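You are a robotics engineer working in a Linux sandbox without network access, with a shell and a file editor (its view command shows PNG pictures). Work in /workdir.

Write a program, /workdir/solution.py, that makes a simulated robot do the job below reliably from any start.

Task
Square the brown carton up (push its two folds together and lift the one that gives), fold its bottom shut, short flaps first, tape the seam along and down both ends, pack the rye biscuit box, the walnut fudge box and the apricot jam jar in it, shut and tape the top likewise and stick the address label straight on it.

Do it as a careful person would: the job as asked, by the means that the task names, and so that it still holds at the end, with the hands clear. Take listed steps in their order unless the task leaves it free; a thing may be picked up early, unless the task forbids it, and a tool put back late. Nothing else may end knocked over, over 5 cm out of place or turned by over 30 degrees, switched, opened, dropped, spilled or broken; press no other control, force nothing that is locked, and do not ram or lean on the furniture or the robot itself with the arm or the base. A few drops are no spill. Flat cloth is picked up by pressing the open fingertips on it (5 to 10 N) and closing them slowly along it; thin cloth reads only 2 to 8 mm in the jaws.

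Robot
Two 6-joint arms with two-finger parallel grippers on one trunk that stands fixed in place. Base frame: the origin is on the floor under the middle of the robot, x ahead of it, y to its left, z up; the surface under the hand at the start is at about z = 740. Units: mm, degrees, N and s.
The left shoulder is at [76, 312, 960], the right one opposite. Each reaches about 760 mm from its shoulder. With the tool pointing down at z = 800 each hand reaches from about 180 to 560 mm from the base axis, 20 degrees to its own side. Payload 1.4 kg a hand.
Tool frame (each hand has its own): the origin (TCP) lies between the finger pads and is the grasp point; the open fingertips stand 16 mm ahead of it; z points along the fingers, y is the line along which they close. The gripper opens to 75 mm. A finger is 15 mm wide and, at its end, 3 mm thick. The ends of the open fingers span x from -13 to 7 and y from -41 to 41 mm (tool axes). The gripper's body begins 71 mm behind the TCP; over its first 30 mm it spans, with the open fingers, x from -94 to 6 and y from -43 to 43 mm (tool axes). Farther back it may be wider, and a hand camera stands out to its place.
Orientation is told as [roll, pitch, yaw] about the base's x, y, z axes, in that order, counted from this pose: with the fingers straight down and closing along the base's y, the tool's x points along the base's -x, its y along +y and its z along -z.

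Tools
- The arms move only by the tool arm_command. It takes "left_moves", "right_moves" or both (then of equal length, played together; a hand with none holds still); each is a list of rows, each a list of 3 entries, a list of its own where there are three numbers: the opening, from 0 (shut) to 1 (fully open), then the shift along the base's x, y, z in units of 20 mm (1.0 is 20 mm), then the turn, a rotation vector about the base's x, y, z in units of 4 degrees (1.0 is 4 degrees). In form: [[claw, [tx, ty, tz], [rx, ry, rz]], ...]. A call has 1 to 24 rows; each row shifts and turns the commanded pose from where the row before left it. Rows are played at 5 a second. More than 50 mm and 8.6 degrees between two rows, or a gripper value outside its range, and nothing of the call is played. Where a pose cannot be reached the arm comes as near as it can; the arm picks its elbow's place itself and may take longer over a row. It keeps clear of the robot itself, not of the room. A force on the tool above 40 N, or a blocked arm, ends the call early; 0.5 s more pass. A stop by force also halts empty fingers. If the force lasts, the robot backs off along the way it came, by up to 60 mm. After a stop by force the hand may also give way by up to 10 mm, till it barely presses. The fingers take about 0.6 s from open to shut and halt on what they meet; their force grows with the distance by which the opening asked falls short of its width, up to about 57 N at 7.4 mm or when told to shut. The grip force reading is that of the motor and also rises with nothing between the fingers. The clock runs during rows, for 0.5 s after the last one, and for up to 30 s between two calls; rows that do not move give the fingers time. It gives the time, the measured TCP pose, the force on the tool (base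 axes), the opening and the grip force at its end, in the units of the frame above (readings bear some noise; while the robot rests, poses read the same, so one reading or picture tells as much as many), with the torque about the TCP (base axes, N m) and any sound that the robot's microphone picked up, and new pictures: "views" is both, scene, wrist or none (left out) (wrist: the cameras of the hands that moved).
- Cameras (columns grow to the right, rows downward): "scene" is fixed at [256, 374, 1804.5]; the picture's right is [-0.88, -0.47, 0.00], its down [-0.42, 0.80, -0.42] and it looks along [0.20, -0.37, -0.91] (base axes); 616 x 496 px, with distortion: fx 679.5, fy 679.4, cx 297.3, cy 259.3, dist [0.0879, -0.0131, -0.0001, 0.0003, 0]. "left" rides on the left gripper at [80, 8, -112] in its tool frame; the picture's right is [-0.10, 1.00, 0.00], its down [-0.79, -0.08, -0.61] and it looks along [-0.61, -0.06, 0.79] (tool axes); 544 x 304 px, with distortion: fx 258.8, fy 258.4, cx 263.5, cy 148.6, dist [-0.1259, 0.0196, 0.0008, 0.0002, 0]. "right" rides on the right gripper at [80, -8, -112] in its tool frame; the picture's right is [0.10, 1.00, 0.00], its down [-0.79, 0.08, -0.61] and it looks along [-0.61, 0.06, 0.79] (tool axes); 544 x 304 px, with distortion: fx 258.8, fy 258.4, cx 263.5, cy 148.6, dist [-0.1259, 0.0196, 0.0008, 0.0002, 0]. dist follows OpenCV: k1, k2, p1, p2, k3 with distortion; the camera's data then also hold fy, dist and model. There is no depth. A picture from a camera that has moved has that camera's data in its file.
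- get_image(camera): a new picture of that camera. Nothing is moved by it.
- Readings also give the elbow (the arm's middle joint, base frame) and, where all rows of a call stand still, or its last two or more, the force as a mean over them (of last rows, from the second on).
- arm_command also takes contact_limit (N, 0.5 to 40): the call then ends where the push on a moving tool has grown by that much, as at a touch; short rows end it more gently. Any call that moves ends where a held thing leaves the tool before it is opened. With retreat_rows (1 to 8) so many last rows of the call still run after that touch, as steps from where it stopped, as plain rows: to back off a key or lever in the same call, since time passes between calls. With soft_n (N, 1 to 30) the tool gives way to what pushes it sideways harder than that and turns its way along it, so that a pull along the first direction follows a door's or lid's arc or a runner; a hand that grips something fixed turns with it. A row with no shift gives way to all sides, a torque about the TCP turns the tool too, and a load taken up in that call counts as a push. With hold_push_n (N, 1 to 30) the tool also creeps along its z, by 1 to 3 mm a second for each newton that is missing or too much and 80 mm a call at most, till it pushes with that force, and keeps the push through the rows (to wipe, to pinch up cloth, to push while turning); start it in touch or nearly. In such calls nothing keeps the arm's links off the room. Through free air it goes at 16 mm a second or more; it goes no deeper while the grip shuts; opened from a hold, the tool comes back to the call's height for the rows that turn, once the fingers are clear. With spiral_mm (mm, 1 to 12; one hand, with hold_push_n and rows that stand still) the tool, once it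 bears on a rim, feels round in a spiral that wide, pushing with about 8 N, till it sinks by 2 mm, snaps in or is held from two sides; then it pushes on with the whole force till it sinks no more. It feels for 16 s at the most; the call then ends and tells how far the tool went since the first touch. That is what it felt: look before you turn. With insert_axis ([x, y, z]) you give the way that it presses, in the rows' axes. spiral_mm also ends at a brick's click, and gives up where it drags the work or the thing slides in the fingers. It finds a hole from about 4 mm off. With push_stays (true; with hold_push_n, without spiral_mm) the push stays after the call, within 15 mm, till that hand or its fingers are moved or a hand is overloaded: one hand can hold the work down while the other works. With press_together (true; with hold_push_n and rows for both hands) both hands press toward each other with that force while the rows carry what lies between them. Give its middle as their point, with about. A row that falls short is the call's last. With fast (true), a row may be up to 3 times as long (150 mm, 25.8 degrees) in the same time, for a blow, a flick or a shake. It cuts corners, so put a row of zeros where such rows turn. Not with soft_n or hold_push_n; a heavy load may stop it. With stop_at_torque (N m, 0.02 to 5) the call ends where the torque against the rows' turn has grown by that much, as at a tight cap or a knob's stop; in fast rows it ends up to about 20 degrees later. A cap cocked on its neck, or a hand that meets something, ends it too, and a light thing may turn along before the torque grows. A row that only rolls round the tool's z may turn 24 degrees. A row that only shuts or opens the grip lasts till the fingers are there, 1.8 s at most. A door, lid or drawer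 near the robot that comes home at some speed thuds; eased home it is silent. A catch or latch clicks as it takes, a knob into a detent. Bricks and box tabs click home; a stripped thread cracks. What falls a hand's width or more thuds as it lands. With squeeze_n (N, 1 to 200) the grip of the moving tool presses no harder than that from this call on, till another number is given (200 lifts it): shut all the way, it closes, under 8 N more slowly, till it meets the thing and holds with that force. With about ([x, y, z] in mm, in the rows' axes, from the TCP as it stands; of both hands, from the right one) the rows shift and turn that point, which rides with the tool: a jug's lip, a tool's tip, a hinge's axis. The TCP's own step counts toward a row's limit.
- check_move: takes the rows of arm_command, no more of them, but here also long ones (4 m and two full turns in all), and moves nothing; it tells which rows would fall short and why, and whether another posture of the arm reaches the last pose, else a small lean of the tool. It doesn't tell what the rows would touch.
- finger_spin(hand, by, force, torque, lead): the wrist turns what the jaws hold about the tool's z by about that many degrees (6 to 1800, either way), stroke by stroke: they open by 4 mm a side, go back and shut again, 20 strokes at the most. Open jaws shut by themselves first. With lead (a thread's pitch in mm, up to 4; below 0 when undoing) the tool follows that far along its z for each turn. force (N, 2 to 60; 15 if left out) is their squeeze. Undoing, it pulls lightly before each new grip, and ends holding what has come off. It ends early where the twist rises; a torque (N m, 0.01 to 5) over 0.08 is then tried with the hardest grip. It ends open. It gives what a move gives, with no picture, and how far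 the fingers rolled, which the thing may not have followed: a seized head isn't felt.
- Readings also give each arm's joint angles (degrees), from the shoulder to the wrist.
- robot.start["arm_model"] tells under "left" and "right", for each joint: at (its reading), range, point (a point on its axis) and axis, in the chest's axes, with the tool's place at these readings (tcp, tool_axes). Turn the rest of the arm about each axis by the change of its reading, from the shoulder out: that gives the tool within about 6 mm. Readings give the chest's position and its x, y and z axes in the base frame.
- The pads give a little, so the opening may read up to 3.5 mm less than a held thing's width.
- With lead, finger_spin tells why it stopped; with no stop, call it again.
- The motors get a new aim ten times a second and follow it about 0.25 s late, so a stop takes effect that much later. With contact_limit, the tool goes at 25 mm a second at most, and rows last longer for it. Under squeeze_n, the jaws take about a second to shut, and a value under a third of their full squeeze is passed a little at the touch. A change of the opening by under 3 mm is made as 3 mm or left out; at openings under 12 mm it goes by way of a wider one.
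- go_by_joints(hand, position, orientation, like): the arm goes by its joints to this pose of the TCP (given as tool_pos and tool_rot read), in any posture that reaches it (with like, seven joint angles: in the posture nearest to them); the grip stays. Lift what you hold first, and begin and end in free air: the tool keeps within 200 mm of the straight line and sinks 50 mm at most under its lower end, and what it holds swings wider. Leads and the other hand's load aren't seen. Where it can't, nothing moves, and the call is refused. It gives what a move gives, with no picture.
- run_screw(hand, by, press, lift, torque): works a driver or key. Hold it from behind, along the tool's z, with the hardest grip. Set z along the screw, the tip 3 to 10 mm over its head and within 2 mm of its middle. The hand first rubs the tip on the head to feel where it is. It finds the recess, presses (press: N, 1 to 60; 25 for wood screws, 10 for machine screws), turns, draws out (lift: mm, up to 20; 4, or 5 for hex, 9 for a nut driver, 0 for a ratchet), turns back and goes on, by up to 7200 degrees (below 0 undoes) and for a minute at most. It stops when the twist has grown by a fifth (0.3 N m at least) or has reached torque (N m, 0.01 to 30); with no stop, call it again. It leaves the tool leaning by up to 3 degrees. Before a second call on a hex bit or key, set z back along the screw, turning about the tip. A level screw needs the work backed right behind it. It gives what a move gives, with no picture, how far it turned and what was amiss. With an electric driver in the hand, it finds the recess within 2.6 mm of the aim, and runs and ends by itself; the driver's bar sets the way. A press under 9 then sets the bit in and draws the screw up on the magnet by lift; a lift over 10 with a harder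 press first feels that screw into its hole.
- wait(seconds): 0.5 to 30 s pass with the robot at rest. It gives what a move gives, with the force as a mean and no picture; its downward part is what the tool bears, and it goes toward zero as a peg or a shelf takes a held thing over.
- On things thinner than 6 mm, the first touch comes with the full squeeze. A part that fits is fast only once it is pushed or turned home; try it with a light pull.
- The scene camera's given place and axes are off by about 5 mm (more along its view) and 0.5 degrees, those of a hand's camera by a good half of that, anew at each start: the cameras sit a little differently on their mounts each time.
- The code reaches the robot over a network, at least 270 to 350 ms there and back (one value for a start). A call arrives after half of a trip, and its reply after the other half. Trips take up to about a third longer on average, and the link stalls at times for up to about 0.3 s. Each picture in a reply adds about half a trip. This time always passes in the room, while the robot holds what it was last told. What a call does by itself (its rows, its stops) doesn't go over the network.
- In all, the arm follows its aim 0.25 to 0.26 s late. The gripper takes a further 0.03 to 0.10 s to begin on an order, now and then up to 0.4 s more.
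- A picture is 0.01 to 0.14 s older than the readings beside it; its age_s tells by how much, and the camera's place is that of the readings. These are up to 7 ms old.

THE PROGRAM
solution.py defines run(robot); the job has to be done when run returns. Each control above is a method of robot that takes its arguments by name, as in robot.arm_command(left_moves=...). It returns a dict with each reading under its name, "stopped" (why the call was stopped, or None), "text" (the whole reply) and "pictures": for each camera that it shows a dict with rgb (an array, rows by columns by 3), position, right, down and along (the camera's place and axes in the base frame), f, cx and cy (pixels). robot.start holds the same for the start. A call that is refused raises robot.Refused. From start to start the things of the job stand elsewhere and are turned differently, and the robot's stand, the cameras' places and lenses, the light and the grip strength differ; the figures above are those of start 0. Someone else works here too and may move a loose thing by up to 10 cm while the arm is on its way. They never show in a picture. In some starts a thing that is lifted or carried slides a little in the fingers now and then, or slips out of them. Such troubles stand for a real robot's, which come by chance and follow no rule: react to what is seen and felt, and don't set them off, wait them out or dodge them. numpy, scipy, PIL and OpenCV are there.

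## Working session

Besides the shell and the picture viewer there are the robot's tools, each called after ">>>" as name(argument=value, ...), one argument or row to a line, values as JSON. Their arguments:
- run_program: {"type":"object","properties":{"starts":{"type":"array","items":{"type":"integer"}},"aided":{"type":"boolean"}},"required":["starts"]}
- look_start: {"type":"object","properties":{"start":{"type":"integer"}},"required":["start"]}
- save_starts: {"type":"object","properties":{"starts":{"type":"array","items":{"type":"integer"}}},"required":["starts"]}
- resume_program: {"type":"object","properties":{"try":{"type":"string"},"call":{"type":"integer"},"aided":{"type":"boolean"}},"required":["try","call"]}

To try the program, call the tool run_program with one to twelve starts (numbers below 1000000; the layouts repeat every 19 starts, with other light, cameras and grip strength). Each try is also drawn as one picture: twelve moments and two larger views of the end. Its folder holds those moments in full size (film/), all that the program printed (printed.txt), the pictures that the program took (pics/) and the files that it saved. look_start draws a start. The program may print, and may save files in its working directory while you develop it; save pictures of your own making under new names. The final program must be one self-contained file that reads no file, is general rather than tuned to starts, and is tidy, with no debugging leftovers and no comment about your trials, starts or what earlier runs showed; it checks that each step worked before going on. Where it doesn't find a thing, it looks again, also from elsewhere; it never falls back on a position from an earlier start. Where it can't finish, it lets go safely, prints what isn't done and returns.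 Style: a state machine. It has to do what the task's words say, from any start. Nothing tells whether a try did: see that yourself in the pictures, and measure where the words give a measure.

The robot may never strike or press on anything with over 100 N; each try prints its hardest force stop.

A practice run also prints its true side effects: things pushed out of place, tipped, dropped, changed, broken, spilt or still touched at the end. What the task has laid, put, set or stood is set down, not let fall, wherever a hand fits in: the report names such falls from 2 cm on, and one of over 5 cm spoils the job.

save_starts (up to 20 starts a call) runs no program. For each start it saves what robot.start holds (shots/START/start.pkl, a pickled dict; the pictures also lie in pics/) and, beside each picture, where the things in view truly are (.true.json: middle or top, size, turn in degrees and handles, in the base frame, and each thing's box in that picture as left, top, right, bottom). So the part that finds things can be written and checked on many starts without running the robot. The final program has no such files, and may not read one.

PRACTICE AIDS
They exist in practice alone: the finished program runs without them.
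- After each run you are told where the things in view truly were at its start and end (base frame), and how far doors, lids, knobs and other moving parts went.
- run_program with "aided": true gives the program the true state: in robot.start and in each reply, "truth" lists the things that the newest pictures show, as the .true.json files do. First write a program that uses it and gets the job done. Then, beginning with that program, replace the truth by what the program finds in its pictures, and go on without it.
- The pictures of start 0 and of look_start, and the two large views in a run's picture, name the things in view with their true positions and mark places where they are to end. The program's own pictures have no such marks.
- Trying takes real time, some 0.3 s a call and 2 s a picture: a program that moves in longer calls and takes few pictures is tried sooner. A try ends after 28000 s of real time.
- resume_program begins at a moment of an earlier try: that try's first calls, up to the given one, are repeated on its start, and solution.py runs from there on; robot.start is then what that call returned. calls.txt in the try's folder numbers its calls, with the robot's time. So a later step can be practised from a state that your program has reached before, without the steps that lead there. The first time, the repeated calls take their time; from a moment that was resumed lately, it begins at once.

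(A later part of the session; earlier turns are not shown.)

```bash
cd /workdir; ls; ls src dev; wc -l src/*.py; cat src/a_arms.py
```

```text
dev
pics
runs
shots
solution.py
src
st
start0
v
dev:
__pycache__
cal1.py
cal2.py
cal3.py
cam.py
camerr.py
col.py
colr.py
dry.py
fake.py
fitk.py
flap.py
fold.py
gs.py
gun.py
harness.py
kin.py
lay.pkl
lay.py
layouts.py
lib.py
mklay.py
p.py
pinch.py
see.py
sheet.py
srch.py
t.py
tab.py
tab2.py
turn.py
x1.py
x2.py
x3.py
x4.py
x_fold.py
y1.py
y10.py
y11.py
y2.py
y3.py
y4.py
y5.py
y6.py
y7.py
y8.py
y9.py
z.py

src:
a_arms.py
b_eyes.py
c_poses.py
d_job.py
  435 src/a_arms.py
  506 src/b_eyes.py
  181 src/c_poses.py
  304 src/d_job.py
 1426 total
"""Square a carton up, shut and tape it, pack it and label it, with two arms.

Lengths are in mm, angles in degrees, forces in N. The parts, in order: geometry,
the arms, the cameras, what is known of the room, and the job as a state machine.
"""
from collections import Counter, namedtuple
from itertools import product

import cv2
import numpy as np
from scipy.ndimage import gaussian_filter1d
from scipy.sparse.csgraph import dijkstra
from scipy.spatial.transform import Rotation


class Trouble(Exception):
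    """A step did not work."""


class Blocked(Trouble):
    """An arm met something."""


# ---------------------------------------------------------------- geometry

X, Y, Z = np.eye(3)
DOWN = np.diag([-1., 1., -1.])
TABLE = 740.

# aim: where the tool is to be once the joints have given way, if that is not p.
Pose = namedtuple('Pose', 'p R grip aim', defaults=(None, None, None))
Block = namedtuple('Block', 'mid axes half stuff')


def vec(*values):
    return np.array(values, float)


def norm(v):
    return np.linalg.norm(v, axis=-1)


def unit(v):
    return np.asarray(v, float) / norm(v)


def sin(angle):
    return np.sin(np.radians(angle))


def cos(angle):
    return np.cos(np.radians(angle))


def atan2(y, x):
    return np.degrees(np.arctan2(y, x))


def wrap(angle, period=360):
    return (angle + period / 2) % period - period / 2


def ramp(x, zero, one):
    return np.clip((x - zero) / (one - zero), 0, 1)


def turn(rotvec):
    return cv2.Rodrigues(np.radians(rotvec).astype(float))[0]


def turn_of(R):
    return np.degrees(Rotation.from_matrix(R).as_rotvec())


def rot(axis, angle):
    return turn(unit(axis) * angle)


def heading(azimuth, dip=0):
    return vec(cos(azimuth) * cos(dip), sin(azimuth) * cos(dip), -sin(dip))


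def frame(z, y=None, x=None):
    """Axes with the given z, and y or x as near to the given one as can be."""
    z = unit(z)
    if y is None:
        y = np.cross(z, x)
    y = unit(y - z * (y @ z))
    return np.column_stack([np.cross(y, z), y, z])


def block(mid, size, stuff='other', axes=np.eye(3)):
    return Block(np.asarray(mid, float), axes, np.asarray(size, float) / 2, stuff)


def drum(mid, radius, height, stuff):
    return [block(mid, (1.966 * radius, .526 * radius, height), stuff, rot(Z, t)) for t in range(0, 180, 30)]


def sheet(corner, u, v, thickness=3.5):
    normal = unit(np.cross(u, v))
    axes = np.column_stack([unit(u), unit(v), normal])
    return block(corner + (u + v) / 2, (norm(u), norm(v), thickness), 'card', axes)


def moved(blocks, p, R):
    return [Block(p + R @ b.mid, R @ b.axes, b.half, b.stuff) for b in blocks]


def stacked(blocks):
    return [np.array([b[i] for b in blocks]) for i in range(3)]


def distances(points, blocks):
    """From each point to the nearest block; below zero inside it."""
    mid, axes, half = stacked(blocks)
    local = points @ axes.transpose(1, 0, 2).reshape(3, -1) - np.einsum('bi,bij->bj', mid, axes).ravel()
    out = np.abs(local.reshape(points.shape[:-1] + (-1, 3))) - half
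    return (norm(np.maximum(out, 0)) + np.minimum(out.max(-1), 0)).min(-1)


# ---------------------------------------------------------------- the arms

HANDS = ('left', 'right')
SIDE = {'left': 1, 'right': -1}
OTHER = {'left': 'right', 'right': 'left'}
LIMITS = np.array([[-148, 173], [-88, 118], [2, 175], [-88, 88], [2, 178], [-118, 118]], float)
STIFFNESS = vec(300, 280, 300, 15, 14, 11)  # N m per radian
UPPER_ARM, FOREARM, ELBOW_BEND = 264., np.hypot(245, 60), atan2(60, 245)
OPENING = 75.
FINGER_BALLS = 16
BODY = [block((-80, 0, 440), (450, 860, 870)), block((-60, 0, 1300), (150, 150, 900))]


def solve(hand, p, R):
    """Joint angles for a pose, and by how many degrees they stay inside their limits."""
    side = SIDE[hand]
    wrist = p - 166.3 * R[:, 2] - 44 * R[:, 0] - (60, 300 * side, 960)
    swivel = atan2(wrist[1], wrist[0])
    local = rot(Z, -swivel) @ R
    yaw = atan2(local[1, 2], np.hypot(local[0, 2], local[2, 2]))
    pitch = atan2(-local[2, 2], local[0, 2])
    rest = (rot(Y, pitch) @ rot(Z, yaw)).T @ local
    out, up = norm(wrist[:2]) - 20 - 74 * cos(pitch), wrist[2] + 74 * sin(pitch)
    span = max(np.hypot(out, up), 20)
    shoulder, elbow = np.degrees(np.arccos(np.clip([
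        (UPPER_ARM ** 2 + span ** 2 - FOREARM ** 2) / (2 * UPPER_ARM * span),
        (UPPER_ARM ** 2 + FOREARM ** 2 - span ** 2) / (2 * UPPER_ARM * FOREARM)], -1, 1)))
    lift = 90 - atan2(up, out) - shoulder
    fore = lift + 90 - elbow + ELBOW_BEND
    roll = atan2(rest[2, 1], rest[1, 1])
    q = vec(-side * swivel, lift, 90 + fore - lift, pitch - fore, 90 + side * yaw, -side * roll)
    slack = min((q - LIMITS[:, 0]).min(), (LIMITS[:, 1] - q).min(), .6 * (UPPER_ARM + FOREARM - span))
    return q, slack


def slack(hand, pose):
    return solve(hand, pose.p, pose.R)[1]


def chain(hand, q):
    """For rows of joint angles: the TCP, the tool's axes, and a point and the axis of each joint."""
    side = SIDE[hand]
    q = np.atleast_2d(q) - (0, 0, 90, 0, 90, 0)
    links = (((0, 0, 0), -side * Z), ((20, 0, 0), Y), ((0, 0, 264), Y),
             ((245, 0, 60), Y), ((74, 0, 0), side * Z), ((0, 0, 0), -side * X))
    at, R, points, axes = vec(60, 300 * side, 960), np.tile(np.eye(3), (len(q), 1, 1)), [], []
    for angles, (step, axis) in zip(q.T, links):
        at = at + R @ vec(*step)
        points.append(at)
        axes.append(R @ axis)
        R = R @ Rotation.from_rotvec(np.radians(angles)[:, None] * axis).as_matrix()
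    R = R @ rot(Y, 90)
    return at + R @ vec(44, 0, 166.3), R, np.stack(points, 1), np.stack(axes, 1)


def pose_of(hand, q):
    p, R = chain(hand, q)[:2]
    return Pose(p[0], R[0])


def offset_pose(hand, pose, offsets):
    return pose_of(hand, solve(hand, pose.p, pose.R)[0] + offsets)


def pushing(hand, pose, *loads):
    """What to command so that the soft joints leave the tool at pose while it exerts loads (force, point)."""
    q = solve(hand, pose.p, pose.R)[0]
    points, axes = (part[0] for part in chain(hand, q)[2:])
    torque = sum((np.cross(at - points, force) * axes).sum(1) for force, at in loads) / 1000
    return pose_of(hand, q + np.degrees(torque / STIFFNESS))._replace(grip=pose.grip, aim=pose.p)


def tip_corner(R, along, grip=0):
    """The corner of the fingertips that leads along that direction, in tool axes."""
    local = R.T @ along
    return vec(7 if local[0] > 0 else -13, (3 + grip * OPENING / 2) * np.sign(local[1]), 16)


def balls(hand, q, grip, load=()):
    """Middles and radii of balls that cover the arm, for rows of joint angles."""
    half = grip * OPENING / 2
    finger = ((-3, 2, 9, 9), (-6, 4, -6, 13), (-28, 4, -10, 11), (-8, 7, -28, 15), (-48, 6, -30, 14),
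              (-10, 9, -54, 17), (-42, 9, -54, 17), (-76, 9, -54, 17))
    tool = [(x, s * (half + y), z, r) for x, y, z, r in finger for s in (1, -1)]
    tool += [(x, y, -80, 19) for x in (-78, -44, -10) for y in (-29, 0, 29)]
    tool += [(-80, 0, -106, 20), (-44, 0, -115, 35), (-44, 0, -150, 35)]
    tool += [(x, 8 * SIDE[hand], -112, r) for x, r in ((10, 11), (32, 11), (54, 11), (80, 21))]
    tool = np.array(tool + list(load), float)
    p, R, points, _ = chain(hand, q)
    middles, radii = [p[:, None] + tool[:, :3] @ R.transpose(0, 2, 1)], list(tool[:, 3])
    for a, b, count, radius in ((4, 3, 3, 37), (3, 2, 7, 36), (2, 1, 7, 38)):
        along = np.linspace(0, 1, count)[:, None]
        middles.append(points[:, a, None] + (points[:, b, None] - points[:, a, None]) * along)
        radii += [radius] * count
    return np.concatenate(middles, 1), np.array(radii)


def gaps(balls_a, balls_b):
    """For each row and each of the first balls, how far it is from the nearest of the second."""
    (a, radii_a), (b, radii_b) = balls_a, balls_b
    squares = (a ** 2).sum(-1)[..., None] + (b ** 2).sum(-1)[:, None] - 2 * a @ b.transpose(0, 2, 1)
    return (np.sqrt(np.maximum(squares, 0)) - radii_b).min(-1) - radii_a


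def room(steps, blocks, load=(), enough=25):
    """The least that the arms have to spare over steps of poses, to their limits, the blocks and each other.

    The load is the right hand's.
    """
    least, covers = enough, {}
    for hand in HANDS:
        rows = [i for i, step in enumerate(steps) if hand in step]
        if rows:
            q, spare = zip(*(solve(hand, *steps[i][hand][:2]) for i in rows))
            grip = max(steps[i][hand].grip or 0 for i in rows)
            middles, radii = balls(hand, np.array(q), grip, load if hand == 'right' else ())
            covers[hand] = (np.array(rows), middles, radii)
            least = min(least, 2 * min(spare), (distances(middles, blocks + BODY) - radii).min(),
                        (middles[..., 2] - radii)[:, FINGER_BALLS:].min() - TABLE)
    if len(covers) == 2:
        _, *both = np.intersect1d(covers['left'][0], covers['right'][0], return_indices=True)
        if len(both[0]):
            pair = [(middles[rows, FINGER_BALLS:], radii[FINGER_BALLS:])
                    for rows, (_, middles, radii) in zip(both, covers.values())]
            least = min(least, gaps(*pair).min())
    return least


def arm_blocks(hand, pose, pad):
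    """The arm as the cameras see it; the fingers and their base come first."""
    blocks = []
    for s in (1, -1):
        for z, back in ((8, -20), (-8, -38), (-24, -58), (-40, -80), (-60, -95)):
            thick = 3 + (24 - z) * .27
            mid = ((back + 7) / 2, s * (pose.grip * OPENING + thick) / 2, z)
            blocks.append(block(mid, vec(7 - back, thick, 18) + pad))
    blocks += [block((-44, 0, -82), vec(104, 96, 30) + pad), block((-44, 0, -150), vec(66, 66, 120) + pad),
               block((35, 8 * SIDE[hand], -112), vec(120, 24, 26) + pad)]
    blocks = moved(blocks, pose.p, pose.R)
    points = chain(hand, solve(hand, pose.p, pose.R)[0])[2][0]
    for a, b in zip(points[1:4], points[2:5]):
        axes = frame(b - a, y=np.cross(b - a, Z) + 1e-6)
        blocks.append(block((a + b) / 2, vec(80, 90, norm(b - a) + 50) + pad, axes=axes))
    return blocks


class Arms:
    """Both arms, in true poses: the joints' offsets are taken out of readings and commands."""

    def __init__(self, robot):
        self.robot = robot
        self.reply = robot.start
        self.offsets = {hand: np.zeros(6) for hand in HANDS}
        self.trim = {hand: np.zeros(3) for hand in HANDS}
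        self.load = {hand: () for hand in HANDS}
        self.sent = {hand: self.reading(hand) for hand in HANDS}
        self.heard = ''
        self.random = np.random.default_rng(0)

    def gap(self, hand):
        return self.reply[hand + '_finger_gap']

    def force(self, hand):
        return vec(*self.reply[hand + '_ft_force'])

    def reading(self, hand):
        R = Rotation.from_euler('xyz', self.reply[hand + '_tool_rot'], degrees=True).as_matrix() @ DOWN
        return Pose(vec(*self.reply[hand + '_tool_pos']), R, float(np.clip(self.gap(hand) / OPENING, 0, 1)))

    def pose(self, hand):
        reading = self.reading(hand)
        return offset_pose(hand, reading, self.offsets[hand])._replace(grip=reading.grip)

    def goal(self, hand):
        return offset_pose(hand, self.sent[hand], self.offsets[hand])._replace(grip=self.sent[hand].grip)

    def wait(self, seconds):
        self.reply = self.robot.wait(seconds=seconds)

    def play(self, tracks, **options):
        """Plays one pose a row for each hand; tells whether a touch that was asked for ended it."""
        count = max(map(len, tracks.values()))
        for first in range(0, count, 24):
            moves, sent = {}, dict(self.sent)
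            for hand, track in tracks.items():
                rows = moves[hand + '_moves'] = []
                for i in range(first, min(first + 24, count)):
                    pose = track[min(i, len(track) - 1)]
                    new = offset_pose(hand, pose, -self.offsets[hand])._replace(grip=float(pose.grip))
                    shift, swing = new.p - sent[hand].p, turn_of(new.R @ sent[hand].R.T)
                    rows.append([new.grip, (shift / 20).tolist(), (swing / 4).tolist()])
                    sent[hand] = new
            self.reply = self.robot.arm_command(**moves, **options)
            self.sent = sent
            text, stopped = self.reply['text'], self.reply['stopped']
            self.heard += ' '.join(line for line in text.split('\n') if 'heard' in line)
            for hand in tracks:
                if stopped or hand + ' hand out of reach' in text:
                    self.sent[hand] = self.reading(hand)._replace(grip=sent[hand].grip)
            if stopped and 'contact_limit' in options:
                return True
            if stopped:
                raise Blocked(str(stopped))
        return False

    def move(self, step=30, swing=7, rest=0, learn=0, **given):
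        """Goes straight through the poses given for each hand, both in step.

        learn is the share of the last pose's miss that is added to the moves that follow.
        """
        ways = {hand: given.pop(hand) for hand in HANDS if hand in given}
        ways = {hand: way if isinstance(way, list) else [way] for hand, way in ways.items()}
        now = {hand: self.goal(hand) for hand in ways}
        tracks = {hand: [] for hand in ways}
        for k in range(max(map(len, ways.values()))):
            to = {}
            for hand, way in ways.items():
                p, R, grip, _ = way[min(k, len(way) - 1)]
                to[hand] = Pose(now[hand].p if p is None else p + self.trim[hand],
                                now[hand].R if R is None else R, now[hand].grip if grip is None else grip)
            turns = {hand: turn_of(to[hand].R @ now[hand].R.T) for hand in ways}
            need = max(max(norm(to[hand].p - now[hand].p) / step, norm(turns[hand]) / swing) for hand in ways)
            count = max(int(np.ceil(need - .01)), 1)
            for hand in ways:
                for part in np.arange(1, count + 1) / count:
                    p = now[hand].p + (to[hand].p - now[hand].p) * part
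                    tracks[hand].append(Pose(p, turn(turns[hand] * part) @ now[hand].R, to[hand].grip))
            now = to
        touched = self.play({hand: track + track[-1:] * rest for hand, track in tracks.items()}, **given)
        if learn and not touched:
            for hand, way in ways.items():
                self.correct(hand, way[-1], learn)
        return touched

    def together(self, steps, **options):
        return self.move(**{hand: [step[hand] for step in steps] for hand in steps[0]}, **options)

    def correct(self, hand, pose, share):
        if pose.p is not None:
            trim = self.trim[hand] + share * ((pose.p if pose.aim is None else pose.aim) - self.pose(hand).p)
            self.trim[hand] = trim * min(1, 16 / max(norm(trim), 1e-6))

    def shift(self, hand, by, grip=None, **options):
        return self.move(**{hand: Pose(self.goal(hand).p - self.trim[hand] + by, None, grip)}, **options)

    def jaws(self, hand, grip, **options):
        self.move(**{hand: Pose(None, None, grip)}, rest=2, **options)

    def clearance(self, hand, q, grip, blocks):
        """For rows of joint angles, how far each of the arm's balls is from the blocks and the other arm."""
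        middles, radii = mine = balls(hand, q, grip, self.load[hand])
        other = self.pose(OTHER[hand])
        theirs = balls(OTHER[hand], solve(OTHER[hand], other.p, other.R)[0], other.grip, self.load[OTHER[hand]])
        things = np.minimum(distances(middles, blocks + BODY), middles[..., 2] - TABLE) - radii
        return np.minimum(things, gaps(mine, theirs))

    def route(self, hand, start, end, blocks):
        """Joint angles to pass through on a way that keeps clear of everything."""
        grip = max(start.grip, end.grip)
        ends = np.array([solve(hand, pose.p, pose.R)[0] for pose in (start, end)])
        at_ends = self.clearance(hand, ends, grip, blocks)
        weights = vec(6, 6, 5, 4, 3.5, 2)

        def free(q, margin):
            away = norm((q[:, None] - ends) * weights)[..., None]
            need = np.minimum((at_ends - 3 + .12 * away).min(1), margin)
            return (self.clearance(hand, q, grip, blocks) >= need).all(1)

        def between(a, b):
            return np.linspace(a, b, int(norm((b - a) * weights) / 14) + 2)

        nodes = list(ends)
        for pose in (start, end):
            for by in (Z * 45, Z * 110, -pose.R[:, 2] * 45, -pose.R[:, 2] * 100):
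                nodes.append(np.clip(solve(hand, pose.p + by, pose.R)[0], LIMITS[:, 0] + 3, LIMITS[:, 1] - 3))
        for margin, spread in ((22, 8), (20, 16), (14, 28), (8, 20), (2, 35)):
            line = ends[0] + (ends[1] - ends[0]) * self.random.uniform(-.1, 1.1, (90, 1))
            drawn = line + self.random.normal(size=(90, 6)) * spread + vec(0, -.6, 0, 0, 0, 0) * spread
            drawn = np.vstack([nodes[2:], np.clip(drawn, LIMITS[:, 0] + 3, LIMITS[:, 1] - 3)])
            graph = np.vstack([ends, drawn[free(drawn, margin)]])
            cost, tried = norm((graph[:, None] - graph) * weights) + 15, set()
            for _ in range(120):
                length, before = dijkstra(cost, indices=1, return_predecessors=True)
                if not np.isfinite(length[0]):
                    break
                way = [0]
                while way[-1] != 1:
                    way.append(before[way[-1]])
                for a, b in zip(way, way[1:]):
                    if (a, b) not in tried and not free(between(graph[a], graph[b]), margin).all():
                        cost[a, b] = cost[b, a] = 0
                        break
                    tried.add((a, b))
                else:
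                    return graph[way]
        raise Trouble(f'the {hand} arm finds no free way')

    def travel(self, hand, pose, blocks, step=35):
        """Goes to a pose through free air, round the blocks, and notes by how much it missed."""
        start = self.goal(hand)
        pose = pose._replace(grip=start.grip if pose.grip is None else pose.grip)
        if slack(hand, pose) < 0:
            raise Trouble(f'the {hand} arm cannot reach its place')
        way, track = self.route(hand, start, pose, blocks), []
        for a, b in zip(way, way[1:]):
            p, R = chain(hand, np.linspace(a, b, 21))[:2]
            swing = norm(turn_of(R[1:] @ R[:-1].transpose(0, 2, 1))).max()
            count = int(20 * max(norm(np.diff(p, axis=0)).max() / step, swing / 7.5)) + 1
            track += [Pose(*row, pose.grip) for row in zip(*chain(hand, np.linspace(a, b, count + 1)[1:])[:2])]
        self.trim[hand] = np.zeros(3)
        self.play({hand: track})
        self.correct(hand, pose, .9)
```

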